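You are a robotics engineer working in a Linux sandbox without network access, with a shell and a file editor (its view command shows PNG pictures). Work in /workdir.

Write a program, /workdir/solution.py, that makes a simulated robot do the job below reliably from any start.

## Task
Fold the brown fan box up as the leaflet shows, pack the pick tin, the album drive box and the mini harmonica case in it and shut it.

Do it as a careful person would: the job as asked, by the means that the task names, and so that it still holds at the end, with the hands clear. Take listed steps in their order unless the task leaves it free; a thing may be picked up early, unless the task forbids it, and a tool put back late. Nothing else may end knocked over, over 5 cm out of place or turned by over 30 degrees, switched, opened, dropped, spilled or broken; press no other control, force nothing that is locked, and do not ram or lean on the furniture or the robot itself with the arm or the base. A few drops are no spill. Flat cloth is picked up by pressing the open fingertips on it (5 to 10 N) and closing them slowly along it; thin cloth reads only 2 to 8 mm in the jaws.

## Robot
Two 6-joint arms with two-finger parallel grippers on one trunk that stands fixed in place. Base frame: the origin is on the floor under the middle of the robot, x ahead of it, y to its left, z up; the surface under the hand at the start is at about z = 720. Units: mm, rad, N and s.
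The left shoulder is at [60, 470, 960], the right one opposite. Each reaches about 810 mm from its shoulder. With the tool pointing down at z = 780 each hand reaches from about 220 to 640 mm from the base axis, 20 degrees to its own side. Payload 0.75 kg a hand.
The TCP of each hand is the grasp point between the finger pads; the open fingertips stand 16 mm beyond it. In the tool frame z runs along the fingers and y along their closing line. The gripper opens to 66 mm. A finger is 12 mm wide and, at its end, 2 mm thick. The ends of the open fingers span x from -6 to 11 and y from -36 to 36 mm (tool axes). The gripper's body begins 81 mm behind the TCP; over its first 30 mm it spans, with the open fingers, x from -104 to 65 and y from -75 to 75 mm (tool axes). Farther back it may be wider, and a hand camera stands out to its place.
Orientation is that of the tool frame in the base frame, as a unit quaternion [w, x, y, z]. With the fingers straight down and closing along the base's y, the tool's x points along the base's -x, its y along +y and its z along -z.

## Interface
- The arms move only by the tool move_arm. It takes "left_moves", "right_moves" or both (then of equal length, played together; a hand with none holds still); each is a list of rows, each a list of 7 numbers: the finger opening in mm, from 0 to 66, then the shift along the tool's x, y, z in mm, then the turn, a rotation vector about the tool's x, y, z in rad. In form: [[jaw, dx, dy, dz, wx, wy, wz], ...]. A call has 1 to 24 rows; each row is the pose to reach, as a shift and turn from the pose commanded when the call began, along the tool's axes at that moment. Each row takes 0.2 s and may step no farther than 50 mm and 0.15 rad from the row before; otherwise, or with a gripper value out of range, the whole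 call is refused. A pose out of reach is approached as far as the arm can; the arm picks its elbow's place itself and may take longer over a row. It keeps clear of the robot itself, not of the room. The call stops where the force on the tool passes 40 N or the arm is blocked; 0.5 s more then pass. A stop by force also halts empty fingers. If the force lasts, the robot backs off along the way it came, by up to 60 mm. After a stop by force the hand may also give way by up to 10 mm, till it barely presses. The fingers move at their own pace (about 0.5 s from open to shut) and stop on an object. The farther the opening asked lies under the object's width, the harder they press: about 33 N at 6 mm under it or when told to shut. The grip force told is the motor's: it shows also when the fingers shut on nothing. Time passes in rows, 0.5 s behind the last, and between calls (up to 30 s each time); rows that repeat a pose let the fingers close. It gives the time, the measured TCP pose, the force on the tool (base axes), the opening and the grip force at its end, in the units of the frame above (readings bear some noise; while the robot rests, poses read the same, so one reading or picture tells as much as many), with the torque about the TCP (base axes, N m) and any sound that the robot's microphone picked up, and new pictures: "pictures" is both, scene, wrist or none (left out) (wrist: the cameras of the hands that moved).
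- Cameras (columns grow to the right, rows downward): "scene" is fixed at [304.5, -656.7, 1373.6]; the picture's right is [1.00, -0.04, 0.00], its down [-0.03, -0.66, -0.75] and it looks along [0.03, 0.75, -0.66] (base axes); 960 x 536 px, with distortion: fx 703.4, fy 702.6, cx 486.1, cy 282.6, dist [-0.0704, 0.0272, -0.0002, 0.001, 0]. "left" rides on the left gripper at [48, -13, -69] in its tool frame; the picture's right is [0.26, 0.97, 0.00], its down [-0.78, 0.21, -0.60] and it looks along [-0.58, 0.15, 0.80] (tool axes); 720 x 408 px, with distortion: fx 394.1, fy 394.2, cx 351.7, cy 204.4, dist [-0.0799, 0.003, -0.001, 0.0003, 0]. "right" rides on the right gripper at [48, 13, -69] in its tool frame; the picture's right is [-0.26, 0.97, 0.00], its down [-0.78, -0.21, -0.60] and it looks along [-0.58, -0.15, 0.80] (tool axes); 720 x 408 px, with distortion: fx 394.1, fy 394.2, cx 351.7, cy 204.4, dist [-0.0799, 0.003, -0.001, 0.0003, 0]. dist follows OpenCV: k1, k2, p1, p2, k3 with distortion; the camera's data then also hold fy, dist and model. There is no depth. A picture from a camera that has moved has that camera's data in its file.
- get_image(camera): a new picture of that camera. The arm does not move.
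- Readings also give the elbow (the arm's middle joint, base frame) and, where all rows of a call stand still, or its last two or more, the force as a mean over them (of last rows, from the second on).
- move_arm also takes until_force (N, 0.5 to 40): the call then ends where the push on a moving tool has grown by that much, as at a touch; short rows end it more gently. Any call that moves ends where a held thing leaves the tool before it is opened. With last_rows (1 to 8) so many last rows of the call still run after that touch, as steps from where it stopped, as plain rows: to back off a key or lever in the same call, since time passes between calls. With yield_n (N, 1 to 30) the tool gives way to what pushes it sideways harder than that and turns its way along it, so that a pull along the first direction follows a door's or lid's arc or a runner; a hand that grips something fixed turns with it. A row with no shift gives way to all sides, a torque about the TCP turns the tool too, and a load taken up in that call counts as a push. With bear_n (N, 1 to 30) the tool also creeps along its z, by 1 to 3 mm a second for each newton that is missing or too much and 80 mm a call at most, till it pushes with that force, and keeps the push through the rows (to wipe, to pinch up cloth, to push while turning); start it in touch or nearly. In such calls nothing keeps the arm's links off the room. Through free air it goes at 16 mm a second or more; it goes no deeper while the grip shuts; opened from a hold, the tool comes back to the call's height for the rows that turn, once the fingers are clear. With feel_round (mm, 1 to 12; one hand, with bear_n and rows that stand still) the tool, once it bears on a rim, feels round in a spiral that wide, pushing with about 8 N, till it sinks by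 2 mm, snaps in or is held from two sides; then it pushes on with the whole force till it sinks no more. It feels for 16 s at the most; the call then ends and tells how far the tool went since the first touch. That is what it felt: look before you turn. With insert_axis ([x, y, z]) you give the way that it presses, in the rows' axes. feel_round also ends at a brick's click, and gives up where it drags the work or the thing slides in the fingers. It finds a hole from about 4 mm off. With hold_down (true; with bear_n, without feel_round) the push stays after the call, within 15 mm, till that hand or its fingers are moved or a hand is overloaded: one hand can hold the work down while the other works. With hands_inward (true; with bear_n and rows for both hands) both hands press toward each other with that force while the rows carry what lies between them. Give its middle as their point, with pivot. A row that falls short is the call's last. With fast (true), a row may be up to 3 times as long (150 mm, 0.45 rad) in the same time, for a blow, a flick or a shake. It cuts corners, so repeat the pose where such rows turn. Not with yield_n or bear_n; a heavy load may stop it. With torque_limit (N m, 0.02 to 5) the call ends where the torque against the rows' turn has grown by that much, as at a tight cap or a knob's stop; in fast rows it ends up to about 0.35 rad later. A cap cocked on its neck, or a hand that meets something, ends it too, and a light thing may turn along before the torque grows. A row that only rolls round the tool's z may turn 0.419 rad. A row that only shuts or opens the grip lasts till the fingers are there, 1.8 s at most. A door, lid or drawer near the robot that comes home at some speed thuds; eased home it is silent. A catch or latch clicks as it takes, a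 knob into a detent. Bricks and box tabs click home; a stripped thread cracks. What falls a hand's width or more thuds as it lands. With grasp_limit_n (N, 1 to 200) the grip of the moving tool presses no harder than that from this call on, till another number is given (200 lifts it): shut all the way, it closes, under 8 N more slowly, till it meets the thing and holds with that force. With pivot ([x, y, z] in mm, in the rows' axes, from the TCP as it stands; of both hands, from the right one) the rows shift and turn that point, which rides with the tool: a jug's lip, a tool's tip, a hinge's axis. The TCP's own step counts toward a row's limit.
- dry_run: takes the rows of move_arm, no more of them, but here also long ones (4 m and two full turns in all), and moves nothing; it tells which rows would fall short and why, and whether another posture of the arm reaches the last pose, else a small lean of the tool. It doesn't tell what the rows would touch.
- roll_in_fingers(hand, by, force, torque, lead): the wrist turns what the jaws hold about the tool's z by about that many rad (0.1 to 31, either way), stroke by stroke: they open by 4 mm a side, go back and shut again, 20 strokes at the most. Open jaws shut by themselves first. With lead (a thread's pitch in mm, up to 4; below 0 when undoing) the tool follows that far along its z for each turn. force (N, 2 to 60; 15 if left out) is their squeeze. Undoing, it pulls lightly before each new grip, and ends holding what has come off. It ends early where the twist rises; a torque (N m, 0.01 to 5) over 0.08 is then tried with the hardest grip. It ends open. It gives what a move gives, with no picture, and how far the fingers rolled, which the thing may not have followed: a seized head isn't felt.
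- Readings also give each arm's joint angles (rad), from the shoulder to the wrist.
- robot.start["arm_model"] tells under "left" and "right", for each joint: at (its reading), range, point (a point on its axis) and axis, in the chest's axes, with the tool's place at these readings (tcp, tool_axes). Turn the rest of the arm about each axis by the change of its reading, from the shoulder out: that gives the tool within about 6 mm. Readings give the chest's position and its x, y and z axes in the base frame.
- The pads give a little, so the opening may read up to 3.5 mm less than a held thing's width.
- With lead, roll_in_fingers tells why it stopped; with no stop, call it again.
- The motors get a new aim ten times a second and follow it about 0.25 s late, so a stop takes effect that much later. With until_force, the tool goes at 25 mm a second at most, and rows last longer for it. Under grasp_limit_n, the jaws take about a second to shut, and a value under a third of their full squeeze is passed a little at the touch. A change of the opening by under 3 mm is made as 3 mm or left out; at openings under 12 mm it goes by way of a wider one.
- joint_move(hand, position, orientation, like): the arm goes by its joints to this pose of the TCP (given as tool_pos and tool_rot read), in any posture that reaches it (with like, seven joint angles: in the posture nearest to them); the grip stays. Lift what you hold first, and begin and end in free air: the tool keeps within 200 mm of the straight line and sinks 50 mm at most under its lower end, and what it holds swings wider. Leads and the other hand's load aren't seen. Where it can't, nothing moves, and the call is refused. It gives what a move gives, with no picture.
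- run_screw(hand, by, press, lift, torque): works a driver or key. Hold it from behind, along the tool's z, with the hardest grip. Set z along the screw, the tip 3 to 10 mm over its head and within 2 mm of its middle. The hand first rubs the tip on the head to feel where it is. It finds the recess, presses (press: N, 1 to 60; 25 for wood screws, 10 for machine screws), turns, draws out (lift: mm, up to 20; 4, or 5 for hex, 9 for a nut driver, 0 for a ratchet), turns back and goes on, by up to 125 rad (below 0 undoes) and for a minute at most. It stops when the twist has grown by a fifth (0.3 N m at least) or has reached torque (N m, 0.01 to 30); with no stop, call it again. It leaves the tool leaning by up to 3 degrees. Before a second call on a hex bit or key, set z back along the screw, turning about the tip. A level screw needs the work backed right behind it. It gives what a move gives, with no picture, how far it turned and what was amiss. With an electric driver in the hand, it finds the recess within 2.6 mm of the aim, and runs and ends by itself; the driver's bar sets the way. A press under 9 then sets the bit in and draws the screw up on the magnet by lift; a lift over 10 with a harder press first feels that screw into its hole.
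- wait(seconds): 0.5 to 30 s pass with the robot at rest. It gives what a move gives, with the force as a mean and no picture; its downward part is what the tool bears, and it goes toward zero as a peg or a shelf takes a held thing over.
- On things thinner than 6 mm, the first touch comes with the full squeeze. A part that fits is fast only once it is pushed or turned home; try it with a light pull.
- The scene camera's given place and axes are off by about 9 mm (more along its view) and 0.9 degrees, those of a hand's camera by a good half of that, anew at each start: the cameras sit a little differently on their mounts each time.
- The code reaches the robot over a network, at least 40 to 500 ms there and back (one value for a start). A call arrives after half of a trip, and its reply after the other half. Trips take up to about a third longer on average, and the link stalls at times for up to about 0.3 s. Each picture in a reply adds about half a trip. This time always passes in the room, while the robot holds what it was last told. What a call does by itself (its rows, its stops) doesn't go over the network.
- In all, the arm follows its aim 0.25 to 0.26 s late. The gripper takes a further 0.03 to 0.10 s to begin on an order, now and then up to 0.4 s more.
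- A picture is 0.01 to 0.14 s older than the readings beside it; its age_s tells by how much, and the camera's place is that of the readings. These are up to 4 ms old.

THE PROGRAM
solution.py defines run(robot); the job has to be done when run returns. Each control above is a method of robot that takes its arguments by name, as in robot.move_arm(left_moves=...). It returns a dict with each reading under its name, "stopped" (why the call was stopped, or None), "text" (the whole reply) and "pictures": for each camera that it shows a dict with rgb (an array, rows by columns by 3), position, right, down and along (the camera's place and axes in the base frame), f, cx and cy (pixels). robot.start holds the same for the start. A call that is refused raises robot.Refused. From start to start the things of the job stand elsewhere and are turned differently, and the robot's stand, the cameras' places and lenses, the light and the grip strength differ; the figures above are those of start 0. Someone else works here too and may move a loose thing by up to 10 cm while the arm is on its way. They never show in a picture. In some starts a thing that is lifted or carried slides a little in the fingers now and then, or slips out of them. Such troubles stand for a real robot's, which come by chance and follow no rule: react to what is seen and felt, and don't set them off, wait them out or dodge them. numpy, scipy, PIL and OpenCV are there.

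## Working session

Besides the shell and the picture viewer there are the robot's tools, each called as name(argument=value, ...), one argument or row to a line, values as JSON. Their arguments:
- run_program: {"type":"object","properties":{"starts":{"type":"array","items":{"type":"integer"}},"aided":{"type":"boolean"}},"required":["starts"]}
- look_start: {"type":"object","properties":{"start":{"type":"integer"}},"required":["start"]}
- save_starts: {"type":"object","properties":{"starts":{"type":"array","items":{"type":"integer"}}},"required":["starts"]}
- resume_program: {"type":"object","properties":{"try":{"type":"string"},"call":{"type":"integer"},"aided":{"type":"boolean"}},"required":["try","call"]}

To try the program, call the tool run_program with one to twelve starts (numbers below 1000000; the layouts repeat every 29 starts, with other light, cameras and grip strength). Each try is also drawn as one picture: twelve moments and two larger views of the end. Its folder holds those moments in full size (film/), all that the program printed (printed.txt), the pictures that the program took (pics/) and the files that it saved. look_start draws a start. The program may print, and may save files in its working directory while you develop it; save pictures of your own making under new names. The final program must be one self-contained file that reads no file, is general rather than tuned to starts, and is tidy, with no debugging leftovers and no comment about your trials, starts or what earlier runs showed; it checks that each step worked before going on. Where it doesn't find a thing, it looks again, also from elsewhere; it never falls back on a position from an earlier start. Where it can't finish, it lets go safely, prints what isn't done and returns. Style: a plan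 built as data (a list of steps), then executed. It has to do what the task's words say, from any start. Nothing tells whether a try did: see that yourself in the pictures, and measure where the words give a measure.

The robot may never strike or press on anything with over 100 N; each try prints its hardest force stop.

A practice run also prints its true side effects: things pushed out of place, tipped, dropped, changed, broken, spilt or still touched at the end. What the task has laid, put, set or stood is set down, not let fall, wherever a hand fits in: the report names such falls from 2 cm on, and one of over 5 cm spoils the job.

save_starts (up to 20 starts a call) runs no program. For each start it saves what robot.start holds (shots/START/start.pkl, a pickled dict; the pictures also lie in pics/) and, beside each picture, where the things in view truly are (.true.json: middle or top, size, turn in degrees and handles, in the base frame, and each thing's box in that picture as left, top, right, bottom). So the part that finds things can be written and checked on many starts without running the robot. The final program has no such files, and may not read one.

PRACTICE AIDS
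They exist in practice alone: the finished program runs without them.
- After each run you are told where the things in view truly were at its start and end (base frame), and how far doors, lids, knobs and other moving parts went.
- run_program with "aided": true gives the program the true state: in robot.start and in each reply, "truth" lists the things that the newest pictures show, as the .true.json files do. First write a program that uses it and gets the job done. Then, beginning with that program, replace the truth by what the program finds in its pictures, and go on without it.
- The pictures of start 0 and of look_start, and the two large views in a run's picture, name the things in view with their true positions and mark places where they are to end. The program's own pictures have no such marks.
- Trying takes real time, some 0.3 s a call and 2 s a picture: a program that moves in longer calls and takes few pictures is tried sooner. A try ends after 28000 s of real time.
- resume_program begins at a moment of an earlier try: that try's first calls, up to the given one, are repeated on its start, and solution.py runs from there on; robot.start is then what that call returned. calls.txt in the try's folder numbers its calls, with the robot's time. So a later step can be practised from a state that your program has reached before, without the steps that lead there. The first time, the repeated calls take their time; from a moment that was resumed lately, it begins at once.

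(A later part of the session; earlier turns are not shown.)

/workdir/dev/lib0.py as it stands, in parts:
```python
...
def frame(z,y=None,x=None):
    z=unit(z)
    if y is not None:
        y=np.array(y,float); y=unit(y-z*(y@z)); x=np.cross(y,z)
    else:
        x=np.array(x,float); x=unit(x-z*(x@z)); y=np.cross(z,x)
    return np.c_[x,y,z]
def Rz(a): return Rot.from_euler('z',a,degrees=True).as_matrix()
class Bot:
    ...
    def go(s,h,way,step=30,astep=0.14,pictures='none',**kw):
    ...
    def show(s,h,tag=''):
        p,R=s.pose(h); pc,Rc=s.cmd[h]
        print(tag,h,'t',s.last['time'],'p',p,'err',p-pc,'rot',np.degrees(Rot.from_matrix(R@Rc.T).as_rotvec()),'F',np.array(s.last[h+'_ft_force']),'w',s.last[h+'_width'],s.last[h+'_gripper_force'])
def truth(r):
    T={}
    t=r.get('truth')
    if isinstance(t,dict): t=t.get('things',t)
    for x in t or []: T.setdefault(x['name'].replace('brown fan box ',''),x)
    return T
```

run_program(
  starts=[4],
  aided=true,
)

```text
start 4: the program ran to its end; ended at 26 s after 10 calls; force stops 0; side effects: none; picture: runs/003_start4/film.png
truly, at the start (base frame, mm): brown fan box middle [403.0, 120.0, 721.0], turned -162.0 degrees; brown fan box inside top [404.0, 118.0, 723.0], turned -162.0 degrees; album drive box middle [400.0, -253.0, 733.0], turned -90.0 degrees; mini harmonica case middle [470.0, -253.0, 734.0], turned -86.0 degrees; merchandise tray middle [398.0, -253.0, 725.0], turned -90.0 degrees; folded tour t-shirt middle [431.0, -441.0, 772.0], turned -90.0 degrees; folded tour t-shirt middle [427.0, -439.0, 751.0], turned -89.0 degrees; folded tour t-shirt middle [427.0, -445.0, 730.0], turned -91.0 degrees; brown fan box lid flap middle [483.0, -133.0, 721.0], turned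 to 0.0 degrees (shut 90.0, open 0.0); brown fan box right lid wing middle [364.0, -86.0, 721.0], turned to 0.0 degrees (shut 90.0, open 0.0); brown fan box right side middle [298.0, 86.0, 721.0], turned to 0.0 degrees (shut 90.0, open 0.0); brown fan box right front ear middle [269.0, 177.0, 721.0], turned to -0.0 degrees (shut 90.0, open 0.0); brown fan box front wall middle [375.0, 209.0, 721.0], turned to -0.0 degrees (shut 90.0, open 0.0); brown fan box lid middle [458.0, -53.0, 721.0], turned to -0.0 degrees (shut 90.0, open 0.0); brown fan box right back ear middle [326.0, -2.0, 721.0], turned to 0.0 degrees (shut 90.0, open 0.0); brown fan box back wall middle [432.0, 31.0, 721.0], turned to -0.0 degrees (shut 90.0, open 0.0)
truly, at the end (base frame, mm): brown fan box middle [403.0, 120.0, 721.0], turned -162.0 degrees; pick tin middle [326.0, -253.0, 732.0], turned -94.0 degrees; brown fan box inside top [404.0, 118.0, 723.0], turned -162.0 degrees; album drive box middle [400.0, -253.0, 733.0], turned -90.0 degrees; mini harmonica case middle [470.0, -253.0, 734.0], turned -86.0 degrees; merchandise tray middle [398.0, -253.0, 725.0], turned -90.0 degrees; brown fan box right back ear middle [326.0, -2.0, 721.0], turned to 0.0 degrees (shut 90.0, open 0.0); brown fan box back wall middle [432.0, 31.0, 721.0], turned to -0.0 degrees (shut 90.0, open 0.0); brown fan box right side middle [298.0, 86.0, 721.0], turned to 0.0 degrees (shut 90.0, open 0.0); brown fan box right lid wing middle [364.0, -86.0, 721.0], turned to 0.0 degrees (shut 90.0, open 0.0); brown fan box lid middle [458.0, -53.0, 721.0], turned to -0.0 degrees (shut 90.0, open 0.0); brown fan box lid flap middle [483.0, -133.0, 721.0], turned to 0.0 degrees (shut 90.0, open 0.0); brown fan box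 front wall middle [375.0, 209.0, 721.0], turned to -0.0 degrees (shut 90.0, open 0.0); brown fan box right front ear middle [269.0, 177.0, 721.0], turned to -0.0 degrees (shut 90.0, open 0.0); brown fan box left back ear middle [537.0, 65.0, 721.0], turned to 0.0 degrees (shut 90.0, open 0.0); brown fan box left side middle [509.0, 153.0, 721.0], turned to 0.0 degrees (shut 90.0, open 0.0)
truly, parts that move: brown fan box lid flap turns from 90 (shut) to 0 (open) degrees: 0 at the start, 0 to 0 on the way, 0 at the end; brown fan box right lid wing turns from 90 (shut) to 0 (open) degrees: 0 at the start, 0 to 0 on the way, 0 at the end; brown fan box right side turns from 90 (shut) to 0 (open) degrees: 0 at the start, 0 to 0 on the way, 0 at the end; brown fan box right front ear turns from 90 (shut) to 0 (open) degrees: -0 at the start, -0 to -0 on the way, -0 at the end; brown fan box front wall turns from 90 (shut) to 0 (open) degrees: -0 at the start, -0 to -0 on the way, -0 at the end; brown fan box lid turns from 90 (shut) to 0 (open) degrees: -0 at the start, -0 to -0 on the way, -0 at the end; brown fan box right back ear turns from 90 (shut) to 0 (open) degrees: 0 at the start, 0 to 0 on the way, 0 at the end; brown fan box back wall turns from 90 (shut) to 0 (open) degrees: -0 at the start, -0 to -0 on the way, -0 at the end
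 'size': [215.0, 244.0, 21.0], 'yaw': -89.0, 'tilt': 0, 'foot_top_z': [739.0, 763.0]}, {'name': 'brown fan box lid', 'centre': [458.0, -53.0, 721.0], 'moves': 'turns', 'axis': [-0.95, -0.3, 0.0], 'pivot': [439.0, 8.0, 721.0], 'now': -0.0, 'shut_open': [90.0, 0.0]}, {'name': 'brown fan box left lid wing', 'centre': [554.0, -26.0, 721.0], 'handles': [[571.0, -32.0, 721.0]], 'moves': 'turns', 'axis': [0.3, -0.95, 0.0], 'pivot': [536.0, -29.0, 721.0], 'now': 0.0, 'shut_open': [90.0, 0.0]}, {'name': 'brown fan box left side', 'centre': [509.0, 153.0, 721.0], 'moves': 'turns', 'axis': [0.3, -0.95, 0.0], 'pivot': [486.0, 146.0, 721.0], 'now': 0.0, 'shut_open': [90.0, 0.0]}, {'name': 'folded tour t-shirt', 'centre': [427.0, -445.0, 730.0], 'size': [215.0, 244.0, 21.0], 'yaw': -91.0, 'tilt': 0, 'foot_top_z': [720.0, 741.0]}, {'name': 'merchandise tray', 'centre': [398.0, -253.0, 725.0], 'size': [110.0, 240.0, 10.0], 'yaw': -90.0, 'tilt': 0, 'foot_top_z': [720.0, 730.0]}, {'name': 'brown fan box right back ear', 'centre': [326.0, -2.0, 721.0], 'handles': [[336.0, -20.0, 721.0]], 'moves': 'turns', 'axis': [-0.95, -0.3, 0.0], 'pivot': [317.0, 23.0, 721.0], 'now': 0.0, 'shut_open': [90.0, 0.0]}, {'name': 'brown fan box right lid wing', 'centre': [364.0, -86.0, 721.0], 'handles': [[354.0, -101.0, 721.0]], 'moves': 'turns', 'axis': [-0.3, 0.95, 0.0], 'pivot': [380.0, -78.0, 721.0], 'now': 0.0, 'shut_open': [90.0, 0.0]}, {'name': 'brown fan box lid flap', 'centre': [483.0, -133.0, 721.0], 'handles': [[487.0, -145.0, 721.0]], 'moves': 'turns', 'axis': [-0.95, -0.3, 0.0], 'pivot': [477.0, -114.0, 721.0], 'now': 0.0, 'shut_open': [90.0, 0.0]}]
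 left t 8.9 p [330.3 250.3 952.5] err [0.3 0.3 2.5] rot [-0.3 -0.3 -0.2] F [-5.9  4.  -1.4] w 66.0 0.0
 left t 10.7 p [330.8 121.9 950.4] err [0.8 1.9 0.4] rot [-0.2 -0.1 -0.3] F [-6.9  6.5 -1.7] w 66.0 0.0
 left t 12.3 p [335.6  27.8 953. ] err [ 5.6 27.8  3. ] rot [-0.2 -0.2  0.1] F [-4.1  3.9  1. ] w 66.0 0.0
 left t 14.9 p [403.4 203.6 804.2] err [ 3.4 23.6  4.2] rot [-0.8 -0.1  0.2] F [0.7 0.1 2.9] w 66.0 0.1
 left t 17.1 p [400.3  27.7 900.7] err [ 0.3 27.7  0.7] rot [-0.2  0.3 -0.3] F [-4.1  4.7 -0.1] w 66.0 0.2
 left t 18.7 p [401.7  27.4 901.4] err [ 1.7 27.4  1.4] rot [-0.2  0.  -0.1] F [-2.2  2.2  0.1] w 0.0 23.5
 left t 22.8 p [382.4  47.  852.6] err [ 2.4 27.   2.6] rot [-0.   0.2  0.2] F [-4.   1.6  3.2] w 66.0 0.1
 right t 26.3 p [ 380.1 -198.8  853.1] err [0.1 1.2 3.1] rot [-0.2  0.1 -0.2] F [-3.7 -0.7  3.3] w 66.0 0.1
```

```bash
cd /workdir; ls -R runs/003_start4; cat runs/003_start4/calls.txt; grep -v "^\[{" runs/003_start4/printed.txt | cut -c1-700
```

```text
runs/003_start4:
calls.txt
film
film.png
pics
printed.txt
solution.py

runs/003_start4/film:
00_0s.png
01_5s.png
02_5s.png
03_11s.png
04_11s.png
05_17s.png
06_17s.png
07_23s.png
08_23s.png
09_26s.png
10_26s.png
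11_26s.png

runs/003_start4/pics:
000_left.json
000_left.png
000_right.json
000_right.png
000_scene.json
000_scene.png
002_left.json
002_left.png
002_scene.json
002_scene.png
003_left.json
003_left.png
004_left.json
004_left.png
006_left.json
006_left.png
007_left.json
007_left.png
010_left.json
010_left.png
013_right.json
013_right.png
013_scene.json
013_scene.png
1 1.4 s move_arm
2 4.7 s move_arm
3 8.9 s move_arm
4 10.7 s move_arm
5 12.3 s move_arm
6 14.9 s move_arm
7 17.1 s move_arm
8 18.7 s move_arm
9 22.8 s move_arm
10 26.3 s move_arm
dict_keys(['stopped', 'text', 'time', 'left_tool_pos', 'left_tool_rot', 'left_ft_force', 'left_moment', 'left_width', 'left_gripper_force', 'left_joint angles', 'left_elbow', 'right_tool_pos', 'right_tool_rot', 'right_ft_force', 'right_moment', 'right_width', 'right_gripper_force', 'right_joint angles', 'right_elbow', 'chest position', 'chest axes', 'truth', 'pictures', 'arm_model'])
['Refused', '_answer', '_n', 'start']
 right t 1.4 p [ 332.5 -349.3  998.3] err [ 2.5  0.7 -1.7] rot [ 0.3 -0.2 -0.2] F [5.1 2.6 0.6] w 66.0 0.1
 left t 4.7 p [480.4  60.7 980.9] err [0.4 0.7 0.9] rot [-0.1  0.7  0.2] F [-3.   4.6  2.5] w 66.0 0.0
time: 4.7
left_tool_pos: [480.4, 60.7, 980.9]
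left_tool_rot: [0.754, -0.002, 0.657, 0.001]
left_ft_force: [-3.0, 4.6, 2.5]
left_moment: [-0.01, 0.2, -0.05]
left_width: 66.0
left_gripper_force: 0.0
left_joint angles: [1.073, 0.705, 0.0, 1.58, -2.011, 1.304, 2.381]
left_elbow: [174.2, 259.0, 1149.9]
right_tool_pos: [331.3, -350.0, 997.9]
right_tool_rot: [0.001, 0.002, 1.0, 0.002]
right_ft_force: [4.1, 2.0, -0.3]
right_moment: [0.08, -0.17, 0.0]
right_width: 66.0
right_gripper_force: 0.2
right_joint angles: [0.414, -0.182, 0.0, 1.983, 0.003, 1.34, 0.417]
right_elbow: [64.0, -468.2, 1265.9]
left joints allow a turn about the tool's z of: [5.411, -0.524]
chest position: [0.0, -0.1, 960.0]
chest axes: [[1.0, 0.0, 0.0], [0.0, 1.0, 0.0], [0.0, 0.0, 1.0]]
 left t 8.9 p [330.3 250.3 952.5] err [0.3 0.3 2.5] rot [-0.3 -0.3 -0.2] F [-5.9  4.  -1.4] w 66.0 0.0
 left t 10.7 p [330.8 121.9 950.4] err [0.8 1.9 0.4] rot [-0.2 -0.1 -0.3] F [-6.9  6.5 -1.7] w 66.0 0.0
 left t 12.3 p [335.6  27.8 953. ] err [ 5.6 27.8  3. ] rot [-0.2 -0.2  0.1] F [-4.1  3.9  1. ] w 66.0 0.0
 left t 14.9 p [403.4 203.6 804.2] err [ 3.4 23.6  4.2] rot [-0.8 -0.1  0.2] F [0.7 0.1 2.9] w 66.0 0.1
 left t 17.1 p [400.3  27.7 900.7] err [ 0.3 27.7  0.7] rot [-0.2  0.3 -0.3] F [-4.1  4.7 -0.1] w 66.0 0.2
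 left t 18.7 p [401.7  27.4 901.4] err [ 1.7 27.4  1.4] rot [-0.2  0.  -0.1] F [-2.2  2.2  0.1] w 0.0 23.5
 left t 22.8 p [382.4  47.  852.6] err [ 2.4 27.   2.6] rot [-0.   0.2  0.2] F [-4.   1.6  3.2] w 66.0 0.1
 right t 26.3 p [ 380.1 -198.8  853.1] err [0.1 1.2 3.1] rot [-0.2  0.1 -0.2] F [-3.7 -0.7  3.3] w 66.0 0.1
```

View /workdir/runs/003_start4/film.png

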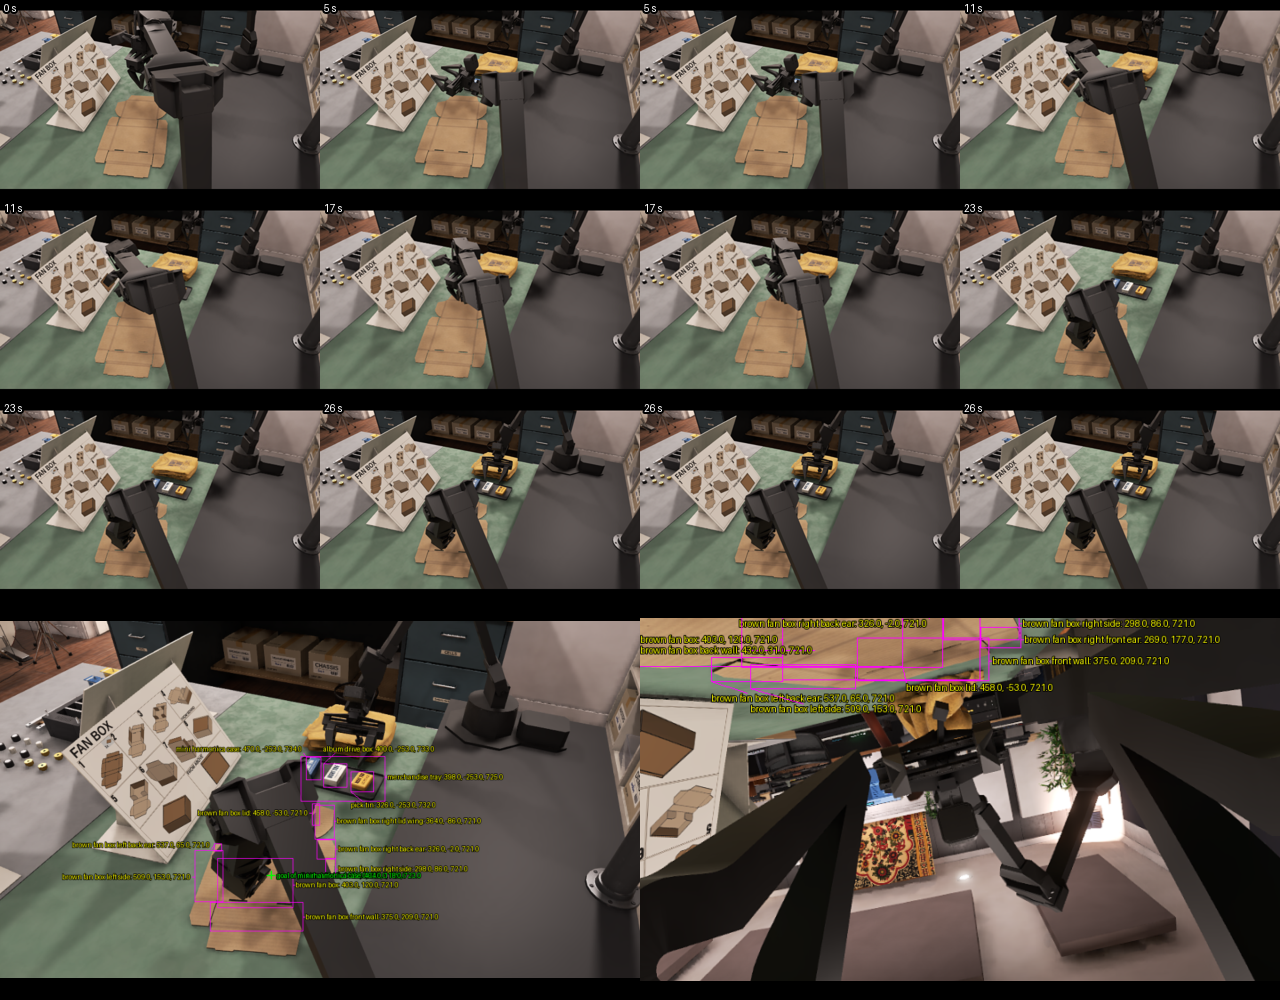

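```bash
cd /workdir/dev; cat > mont.py <<'E'
import sys,cv2,numpy as np,glob
def mont(files,out,cols=2,w=720):
    ims=[]
    for f in files:
        im=cv2.imread(f); im=cv2.resize(im,(w,int(w*408/720)),interpolation=cv2.INTER_AREA if im.shape[1]>w else cv2.INTER_CUBIC)
        cv2.putText(im,f.split('/')[-1][:-4],(5,18),0,0.55,(0,255,255),2); ims.append(im)
    while len(ims)%cols: ims.append(ims[0]*0)
    cv2.imwrite(out,np.vstack([np.hstack(ims[i:i+cols]) for i in range(0,len(ims),cols)]))
if __name__=='__main__':
    mont(sys.argv[3:],'/tmp/m.png',int(sys.argv[1]),int(sys.argv[2]))
E
P=../runs/003_start4/pics; python3 mont.py 2 900 $P/002_left.png $P/003_left.png $P/004_left.png $P/007_left.png $P/010_left.png $P/013_right.png
```

```text
(no output)
```

View /tmp/m.png

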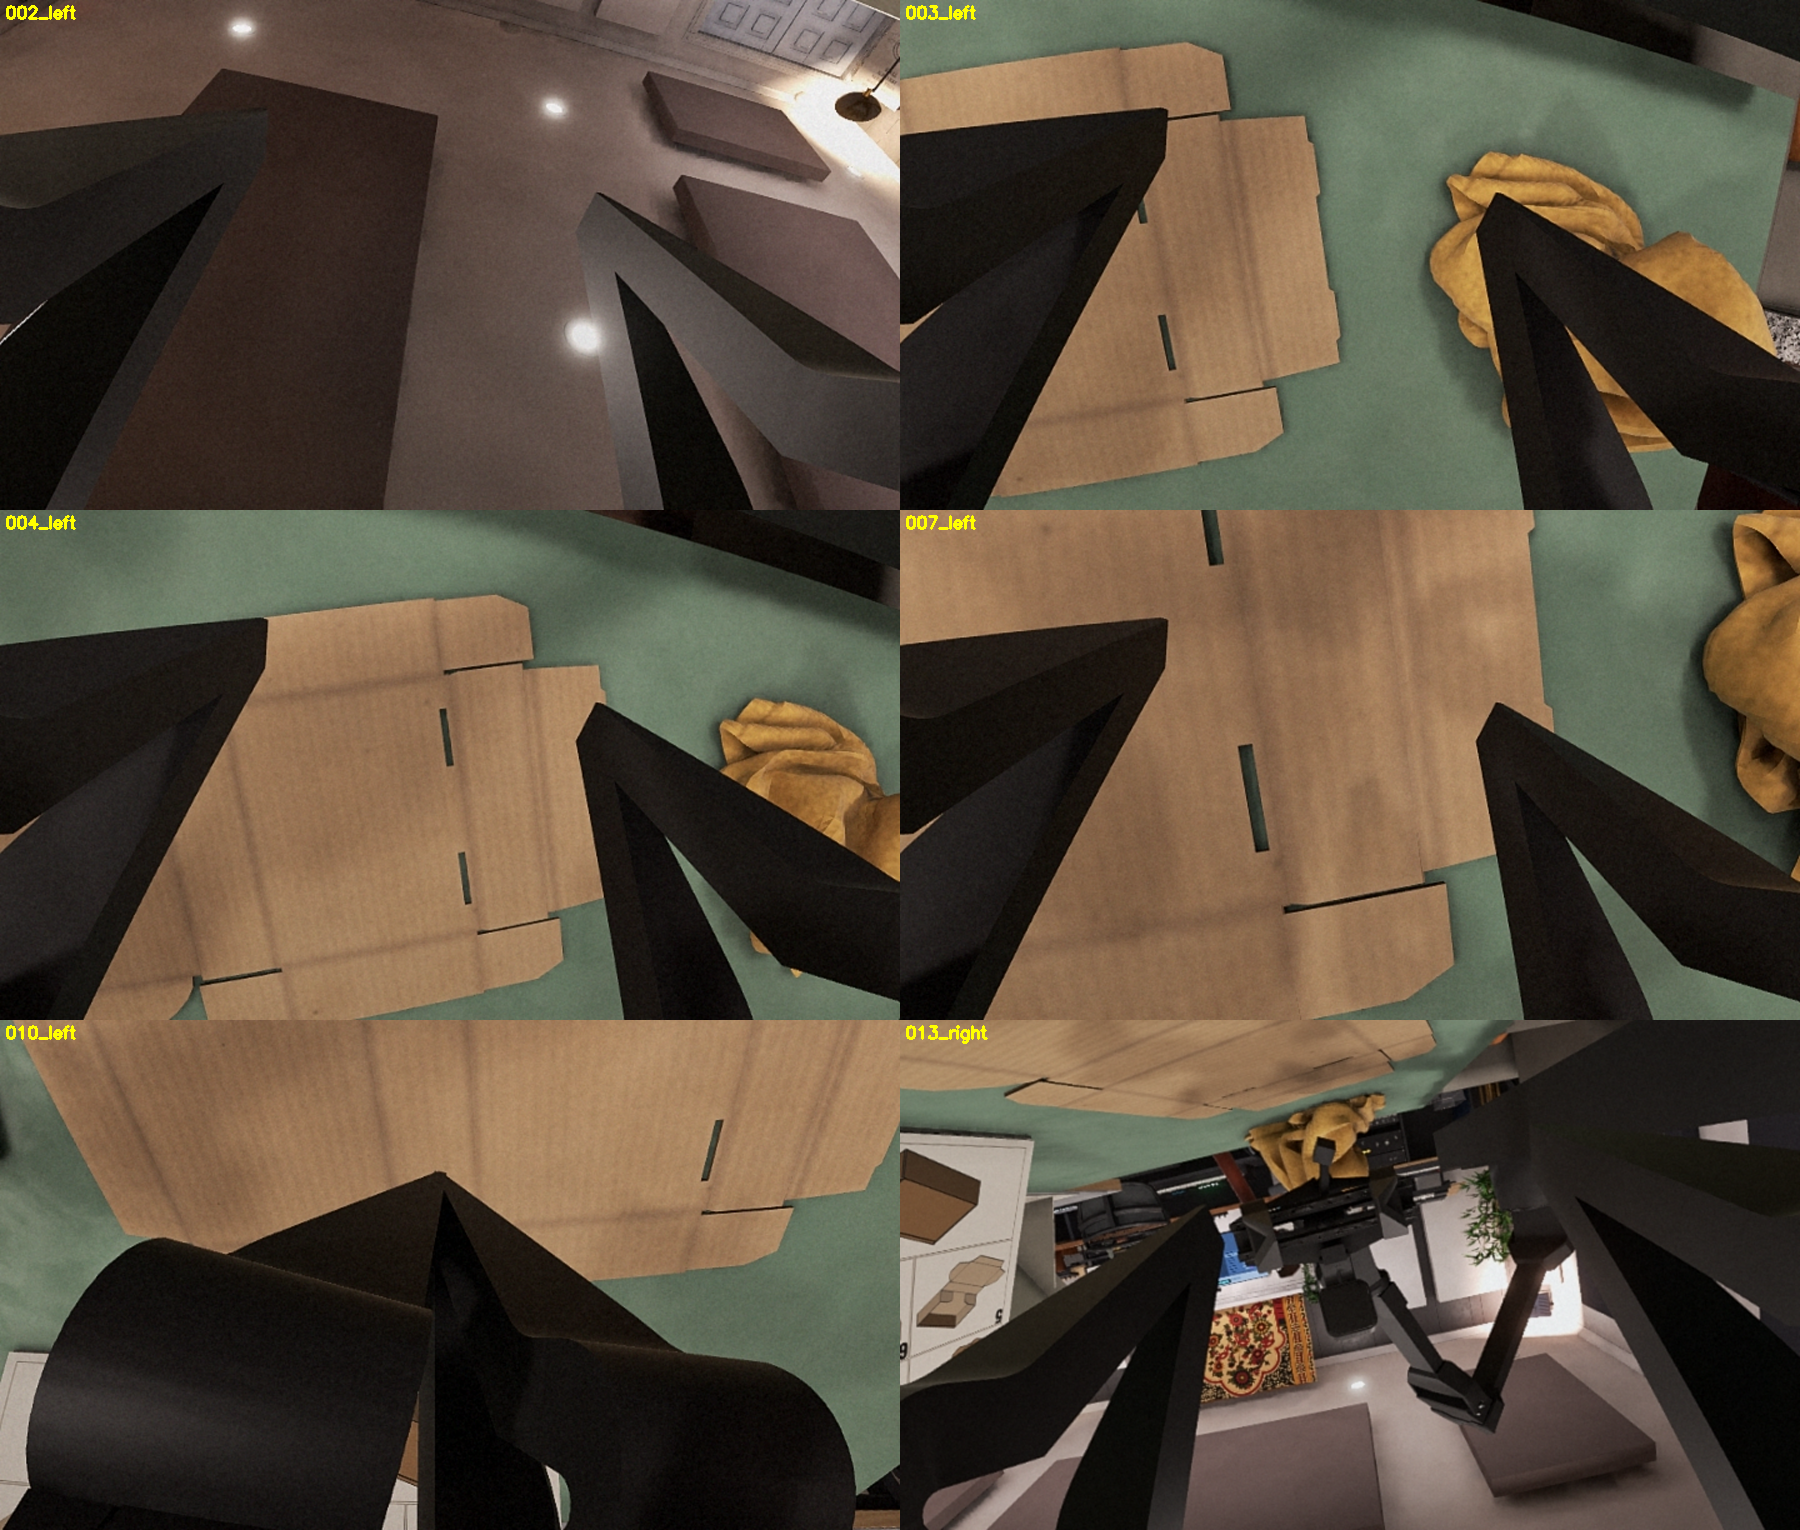

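```bash
cd /workdir/dev; cat > vis0.py <<'E'
import numpy as np, cv2, json
from scipy.spatial.transform import Rotation as Rot
np.set_printoptions(precision=2,suppress=True,linewidth=200)
def load(f):
    c=json.load(open(f+'.json')); c={k:(np.array(v) if isinstance(v,list) else v) for k,v in c.items()}
    c['rgb']=cv2.imread(f+'.png')[:,:,::-1].copy(); return c
def camRt(c):
    M=np.c_[c['right'],c['down'],c['along']]; U,_,V=np.linalg.svd(M); return U@V,np.array(c['position'],float)
def proj(c,P,Rt=None):
    R,t=Rt or camRt(c); q=(P-t)@R; x=q[...,0]/q[...,2]; y=q[...,1]/q[...,2]
    k1,k2,p1,p2,k3=c['dist']; r=x*x+y*y; d=1+k1*r+k2*r*r+k3*r**3
    return np.stack([c['f']*(x*d+2*p1*x*y+p2*(r+2*x*x))+c['cx'],c['fy']*(y*d+p1*(r+2*y*y)+2*p2*x*y)+c['cy']],-1)
def boxT(x,y,yaw):
    return Rot.from_euler('z',yaw,degrees=True).as_matrix(),np.array([x,y,720.])
def rect(c,B,s=3,Rt=None,X=(-150,150),Y=(-190,300),z=2.2):
    xs=np.arange(X[0],X[1],1/s); ys=np.arange(Y[1],Y[0],-1/s); G=np.stack([*np.meshgrid(xs,ys),np.full((len(ys),len(xs)),z)],-1)
    uv=proj(c,G@B[0].T+B[1],Rt).astype(np.float32)
    return cv2.remap(c['rgb'],uv[...,0],uv[...,1],cv2.INTER_CUBIC)
E
python3 - <<'E'
from vis0 import *
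B=boxT(403,120,-162)
ims=[]
for f in ['003_left','004_left','006_left','002_scene']:
    im=rect(load('../runs/003_start4/pics/'+f),B,s=1.6).copy()
    for x in (-86.5,86.5): cv2.line(im,(int((x+150)*1.6),0),(int((x+150)*1.6),2000),(255,0,0),1)
    for y in (-69,69,-171,285): cv2.line(im,(0,int((300-y)*1.6)),(2000,int((300-y)*1.6)),(255,0,0),1)
    ims.append(im)
cv2.imwrite('/tmp/m.png',np.hstack(ims)[:,:,::-1])
E
```

```text
(no output)
```

View /tmp/m.png

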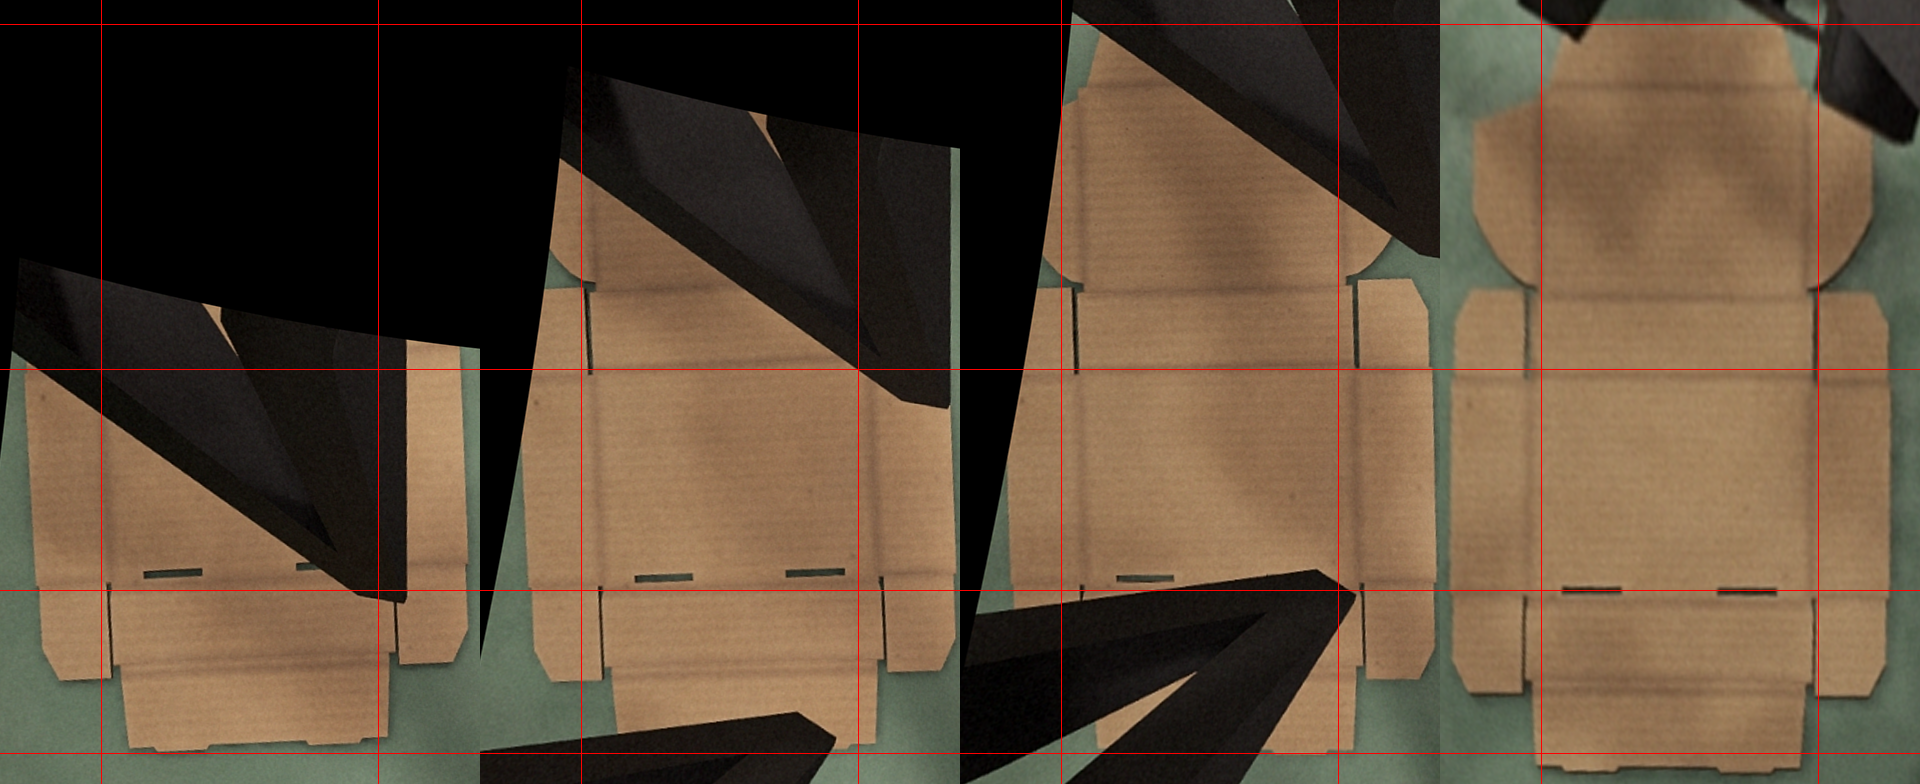

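```bash
cd /workdir/dev; cat >> lib0.py <<'E'
def angles(r):
    return {k:v['now'] for k,v in truth(r).items() if 'now' in v}
def boxpose(r):
    t=truth(r).get('brown fan box'); return t and (t['centre'],t['yaw'],t['tilt'])
def tipTCP(tip,R,y=0): return np.array(tip,float)-R@np.array([2.5,y,16.])
E
cat > e2.py <<'E'
def run(robot):
    b=Bot(robot)
    RB=Rz(-162); c=np.array([403,120,720.]); W=lambda x,y,z:RB@np.array([x,y,z])+c
    # leaflet picture
    R=frame([0.35,0,-1],y=[0,1,0])
    b.go('right',[([350,-300,1000],frame([0,0,-1],y=[0,1,0]))])
    b.go('left',[([560,140,900],R)],pictures='wrist'); 
    b.go('left',[([450,200,900],R)])
    RL=frame(RB@[0.35,0.6,-1],y=RB@[0,-1,0])
    RL=frame(RB@[0.5,0.6,-1],y=RB@[-1,0,0]) 
    b.go('left',[(tipTCP(W(10,-35,40),RL),RL,0)]); b.show('left')
    for z in (15,8,4,0,-4,-8):
        b.go('left',[(tipTCP(W(10,-35,z),RL),RL,0)]*3); b.show('left',z)
    RR=frame(RB@[-0.6,-0.3,-1],y=RB@[1,0,0])
    if RR[0,0]>0 and False: RR=RR@Rz(180)
    print(RR)
    y=33
    b.go('right',[(tipTCP(W(150,30,150),RR,y),RR,66),(tipTCP(W(150,30,30),RR,y),RR,66)],pictures='both'); b.show('right')
    for z in (15,8,4,0,-3):
        b.go('right',[(tipTCP(W(150,30,z),RR,y),RR,66)]*3); b.show('right',z)
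    r=robot.get_image(camera='right')
    for x in (144,140,136,132,128):
        r=b.go('right',[(tipTCP(W(x,30,-3),RR,y),RR,66)]*2,pictures='wrist'); b.show('right',x); print(angles(r),boxpose(r))
    for a in (10,20,35,50):
        r=b.go('right',[(tipTCP(W(86.5+40*np.cos(np.radians(a)),30,40*np.sin(np.radians(a))-3),RR,y),RR,66)]*2,pictures='both'); b.show('right',a); print(angles(r),boxpose(r))
E
cat lib0.py e2.py > ../solution.py
```

```text
(no output)
```

run_program(
  starts=[4],
  aided=true,
)

```text
start 4: the program ran to its end; ended at 38 s after 26 calls; force stops 0; side effects: fan box is still touched; picture: runs/004_start4/film.png
truly, at the start (base frame, mm): brown fan box middle [403.0, 120.0, 721.0], turned -162.0 degrees; brown fan box inside top [404.0, 118.0, 723.0], turned -162.0 degrees; album drive box middle [400.0, -253.0, 733.0], turned -90.0 degrees; mini harmonica case middle [470.0, -253.0, 734.0], turned -86.0 degrees; merchandise tray middle [398.0, -253.0, 725.0], turned -90.0 degrees; folded tour t-shirt middle [431.0, -441.0, 772.0], turned -90.0 degrees; folded tour t-shirt middle [427.0, -439.0, 751.0], turned -89.0 degrees; folded tour t-shirt middle [427.0, -445.0, 730.0], turned -91.0 degrees; brown fan box lid flap middle [483.0, -133.0, 721.0], turned to 0.0 degrees (shut 90.0, open 0.0); brown fan box right lid wing middle [364.0, -86.0, 721.0], turned to 0.0 degrees (shut 90.0, open 0.0); brown fan box right side middle [298.0, 86.0, 721.0], turned to 0.0 degrees (shut 90.0, open 0.0); brown fan box right front ear middle [269.0, 177.0, 721.0], turned to -0.0 degrees (shut 90.0, open 0.0); brown fan box front wall middle [375.0, 209.0, 721.0], turned to -0.0 degrees (shut 90.0, open 0.0); brown fan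 box lid middle [458.0, -53.0, 721.0], turned to -0.0 degrees (shut 90.0, open 0.0); brown fan box right back ear middle [326.0, -2.0, 721.0], turned to 0.0 degrees (shut 90.0, open 0.0); brown fan box back wall middle [432.0, 31.0, 721.0], turned to -0.0 degrees (shut 90.0, open 0.0)
truly, at the end (base frame, mm): brown fan box middle [407.0, 115.0, 721.0], turned -162.0 degrees; pick tin middle [326.0, -253.0, 732.0], turned -94.0 degrees; brown fan box inside top [408.0, 114.0, 723.0], turned -162.0 degrees; album drive box middle [400.0, -253.0, 733.0], turned -90.0 degrees; mini harmonica case middle [470.0, -253.0, 734.0], turned -86.0 degrees; brown fan box right side middle [302.0, 82.0, 721.0], turned to 0.0 degrees (shut 90.0, open 0.0); brown fan box front wall middle [379.0, 204.0, 722.0], turned to 0.0 degrees (shut 90.0, open 0.0); brown fan box wall top middle [370.0, 230.0, 722.0], turned to -0.0 degrees (shut 90.0, open 0.0); brown fan box right back ear middle [330.0, -6.0, 721.0], turned to 0.0 degrees (shut 90.0, open 0.0); brown fan box inner wall middle [362.0, 256.0, 722.0], turned to -0.0 degrees (shut 90.0, open 0.0); brown fan box right front ear middle [273.0, 172.0, 722.0], turned to 0.0 degrees (shut 90.0, open 0.0); brown fan box left side middle [513.0, 149.0, 722.0], turned to 0.0 degrees (shut 90.0, open 0.0); brown fan box left front ear middle [484.0, 240.0, 722.0], turned to 0.0 degrees (shut 90.0, open 0.0); brown fan box back wall middle [436.0, 27.0, 721.0], turned to 0.0 degrees (shut 90.0, open 0.0); brown fan box right lid wing middle [368.0, -90.0, 722.0], turned to 0.0 degrees (shut 90.0, open 0.0); brown fan box lid middle [462.0, -57.0, 722.0], turned to -0.0 degrees (shut 90.0, open 0.0)
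truly, parts that move: brown fan box lid flap turns from 90 (shut) to 0 (open) degrees: 0 at the start, 0 to 0 on the way, 0 at the end; brown fan box right lid wing turns from 90 (shut) to 0 (open) degrees: 0 at the start, 0 to 0 on the way, 0 at the end; brown fan box right side turns from 90 (shut) to 0 (open) degrees: 0 at the start, 0 to 0 on the way, 0 at the end; brown fan box right front ear turns from 90 (shut) to 0 (open) degrees: -0 at the start, -0 to -0 on the way, 0 at the end; brown fan box front wall turns from 90 (shut) to 0 (open) degrees: -0 at the start, -0 to -0 on the way, 0 at the end; brown fan box lid turns from 90 (shut) to 0 (open) degrees: -0 at the start, -0 to -0 on the way, -0 at the end; brown fan box right back ear turns from 90 (shut) to 0 (open) degrees: 0 at the start, 0 to 0 on the way, 0 at the end; brown fan box back wall turns from 90 (shut) to 0 (open) degrees: -0 at the start, -0 to -0 on the way, 0 at the end
0.4 -1.   0.8] F [ -6.2 -13.3  14.1] w 66.0 0.0
{'right side': 0.0, 'front wall': 0.0, 'wall top': -0.0, 'right back ear': 0.0, 'inner wall': -0.0, 'right front ear': 0.0, 'left side': 0.0, 'left front ear': 0.0, 'back wall': 0.0, 'right lid wing': 0.0, 'lid': -0.0} ([407.0, 116.0, 721.0], -162.0, 0)
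132 right t 31.6 p [304.6  54.  752.6] err [-3.7  3.   5.8] rot [-0.4 -0.8  1. ] F [ -5.9 -12.8  10.1] w 66.0 0.1
{'right side': 0.0, 'front wall': 0.0, 'wall top': -0.0, 'right back ear': 0.0, 'right front ear': 0.0, 'inner wall': -0.0, 'left side': 0.0, 'left front ear': 0.0, 'back wall': 0.0, 'right lid wing': 0.0, 'lid': -0.0} ([407.0, 116.0, 721.0], -162.0, 0)
128 right t 32.8 p [306.4  56.8 752.6] err [-5.7  4.5  5.8] rot [-0.2 -0.8  1.1] F [ -7.5 -12.3  12.6] w 66.0 0.1
{'right side': 0.0, 'front wall': 0.0, 'wall top': -0.0, 'right back ear': 0.0, 'right front ear': 0.0, 'inner wall': -0.0, 'left side': 0.0, 'left front ear': 0.0, 'back wall': 0.0, 'right lid wing': 0.0, 'lid': -0.0} ([407.0, 116.0, 721.0], -162.0, 0)
10 right t 34.0 p [306.5  56.8 752.5] err [-7.6  3.9 -1.2] rot [-0.1 -0.3  1. ] F [-3.6 -3.5  2.4] w 66.0 0.1
{'right side': 0.0, 'front wall': 0.0, 'wall top': -0.0, 'right back ear': 0.0, 'right front ear': 0.0, 'inner wall': -0.0, 'left side': 0.0, 'left front ear': 0.0, 'back wall': 0.0, 'right lid wing': 0.0, 'lid': -0.0} ([407.0, 116.0, 721.0], -162.0, 0)
20 right t 35.2 p [307.9  54.9 752.6] err [-7.9  1.4 -7.8] rot [-0.8  0.   0.9] F [-2.6 -0.8  0. ] w 66.0 0.0
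{'right side': 0.0, 'front wall': 0.0, 'wall top': -0.0, 'right back ear': 0.0, 'right front ear': 0.0, 'inner wall': -0.0, 'left side': 0.0, 'left front ear': 0.0, 'back wall': 0.0, 'right lid wing': 0.0, 'lid': -0.0} ([407.0, 116.0, 721.0], -162.0, 0)
35 right t 36.4 p [318.2  49.  753.2] err [ -2.2  -6.  -16.5] rot [-2.   0.2  0.3] F [ 0.6  0.7 -5.8] w 66.0 0.1
{'right side': 0.0, 'front wall': 0.0, 'wall top': -0.0, 'right back ear': 0.0, 'inner wall': -0.0, 'right front ear': 0.0, 'left side': 0.0, 'left front ear': 0.0, 'back wall': 0.0, 'right lid wing': 0.0, 'lid': -0.0} ([407.0, 116.0, 721.0], -162.0, 0)
50 right t 37.7 p [325.5  51.  759.8] err [ -1.6  -6.2 -17.6] rot [-2.1  0.3  0.1] F [ 0.7  0.  -4.7] w 66.0 0.1
{'right side': 0.0, 'front wall': 0.0, 'wall top': -0.0, 'right back ear': 0.0, 'inner wall': -0.0, 'right front ear': 0.0, 'left side': 0.0, 'left front ear': 0.0, 'back wall': 0.0, 'right lid wing': 0.0, 'lid': -0.0} ([407.0, 116.0, 721.0], -162.0, 0)
```

```bash
cd /workdir/runs/004_start4; grep -v '^{' printed.txt; ls pics | grep png | tr '\n' ' '; cd pics; python3 ../../../dev/mont.py 2 900 002_left.png $(ls *_right.png | sed -n '3p;7p;11p') $(ls *_scene.png | sed -n '2p;6p')
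```

```text
 left t 8.4 p [386.6 155.6 777.7] err [-0.4 -1.7  3.8] rot [-0.1 -0.1  0.1] F [-5.6  0.7  3.4] w 0.0 24.1
15 left t 9.7 p [386.8 154.7 752.4] err [-0.2 -2.6  3.5] rot [-0.2  0.4 -0.5] F [-4.8  2.8  3.1] w 0.0 23.6
8 left t 10.9 p [387.2 154.6 744.9] err [ 0.2 -2.7  3. ] rot [-0.4  0.3 -0.3] F [-3.9  2.1  3.3] w 0.0 23.6
4 left t 12.2 p [387.7 154.3 744.4] err [ 0.7 -3.   6.5] rot [-0.6  0.3 -0.2] F [-7.6  5.1  9.9] w 0.0 23.3
0 left t 13.5 p [388.4 153.9 744.4] err [ 1.4 -3.4 10.5] rot [-0.8  0.3 -0. ] F [-7.2  5.2 14.6] w 0.0 23.5
-4 left t 14.7 p [389.8 152.6 744.1] err [ 2.8 -4.7 14.2] rot [-1.3  0.3  0.2] F [-7.4  7.4 20.5] w 0.0 23.3
-8 left t 16.0 p [390.6 152.  743.8] err [ 3.6 -5.3 17.9] rot [-1.7  0.2  0.2] F [-7.   8.3 26.2] w 0.0 23.3
[[ 0.3 -0.9  0.4]
 [-0.9 -0.1  0.4]
 [-0.3 -0.5 -0.8]]
 right t 20.2 p [300.9  42.2 786.8] err [ 9.7 -3.3  7. ] rot [ 0.1 -0.9 -1.3] F [0.5 0.5 3.1] w 66.0 0.0
15 right t 21.7 p [300.9  39.7 766.5] err [ 9.7 -5.8  1.7] rot [-0.7 -0.7 -0.9] F [ 0.5 -3.7  3.6] w 66.0 0.1
8 right t 23.1 p [300.7  39.5 759. ] err [ 9.5 -6.   1.2] rot [-0.6 -0.9 -0.7] F [ 0.  -4.8  4.1] w 66.0 0.1
4 right t 24.4 p [301.   39.1 754. ] err [ 9.8 -6.4  0.2] rot [-0.7 -0.6 -0.7] F [ 0.4 -4.8  4.2] w 66.0 0.0
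0 right t 25.6 p [301.   39.8 752.8] err [ 9.8 -5.7  3. ] rot [-0.7 -0.9 -0.5] F [-1.6 -8.1  8.9] w 65.7 0.1
-3 right t 26.9 p [301.3  40.8 752.7] err [10.1 -4.7  5.9] rot [-0.8 -1.4 -0.2] F [ -3.2 -11.1  14.2] w 65.7 0.0
144 right t 28.2 p [301.3  44.7 752.8] err [ 4.4 -2.6  6. ] rot [-0.6 -1.2  0.3] F [ -5.3 -13.   13. ] w 65.7 0.0
140 right t 29.3 p [302.   48.3 753. ] err [ 1.3 -0.3  6.2] rot [-0.6 -1.1  0.7] F [ -5.1 -12.5  12.9] w 65.7 0.1
136 right t 30.5 p [303.4  51.5 752.7] err [-1.1  1.7  5.9] rot [-0.4 -1.   0.8] F [ -6.2 -13.3  14.1] w 66.0 0.0
132 right t 31.6 p [304.6  54.  752.6] err [-3.7  3.   5.8] rot [-0.4 -0.8  1. ] F [ -5.9 -12.8  10.1] w 66.0 0.1
128 right t 32.8 p [306.4  56.8 752.6] err [-5.7  4.5  5.8] rot [-0.2 -0.8  1.1] F [ -7.5 -12.3  12.6] w 66.0 0.1
10 right t 34.0 p [306.5  56.8 752.5] err [-7.6  3.9 -1.2] rot [-0.1 -0.3  1. ] F [-3.6 -3.5  2.4] w 66.0 0.1
20 right t 35.2 p [307.9  54.9 752.6] err [-7.9  1.4 -7.8] rot [-0.8  0.   0.9] F [-2.6 -0.8  0. ] w 66.0 0.0
35 right t 36.4 p [318.2  49.  753.2] err [ -2.2  -6.  -16.5] rot [-2.   0.2  0.3] F [ 0.6  0.7 -5.8] w 66.0 0.1
50 right t 37.7 p [325.5  51.  759.8] err [ -1.6  -6.2 -17.6] rot [-2.1  0.3  0.1] F [ 0.7  0.  -4.7] w 66.0 0.1
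000_left.png 000_right.png 000_scene.png 002_left.png 014_right.png 014_scene.png 021_right.png 022_right.png 023_right.png 024_right.png 025_right.png 027_right.png 028_right.png 028_scene.png 029_right.png 029_scene.png 030_right.png 030_scene.png 031_right.png 031_scene.png 
```

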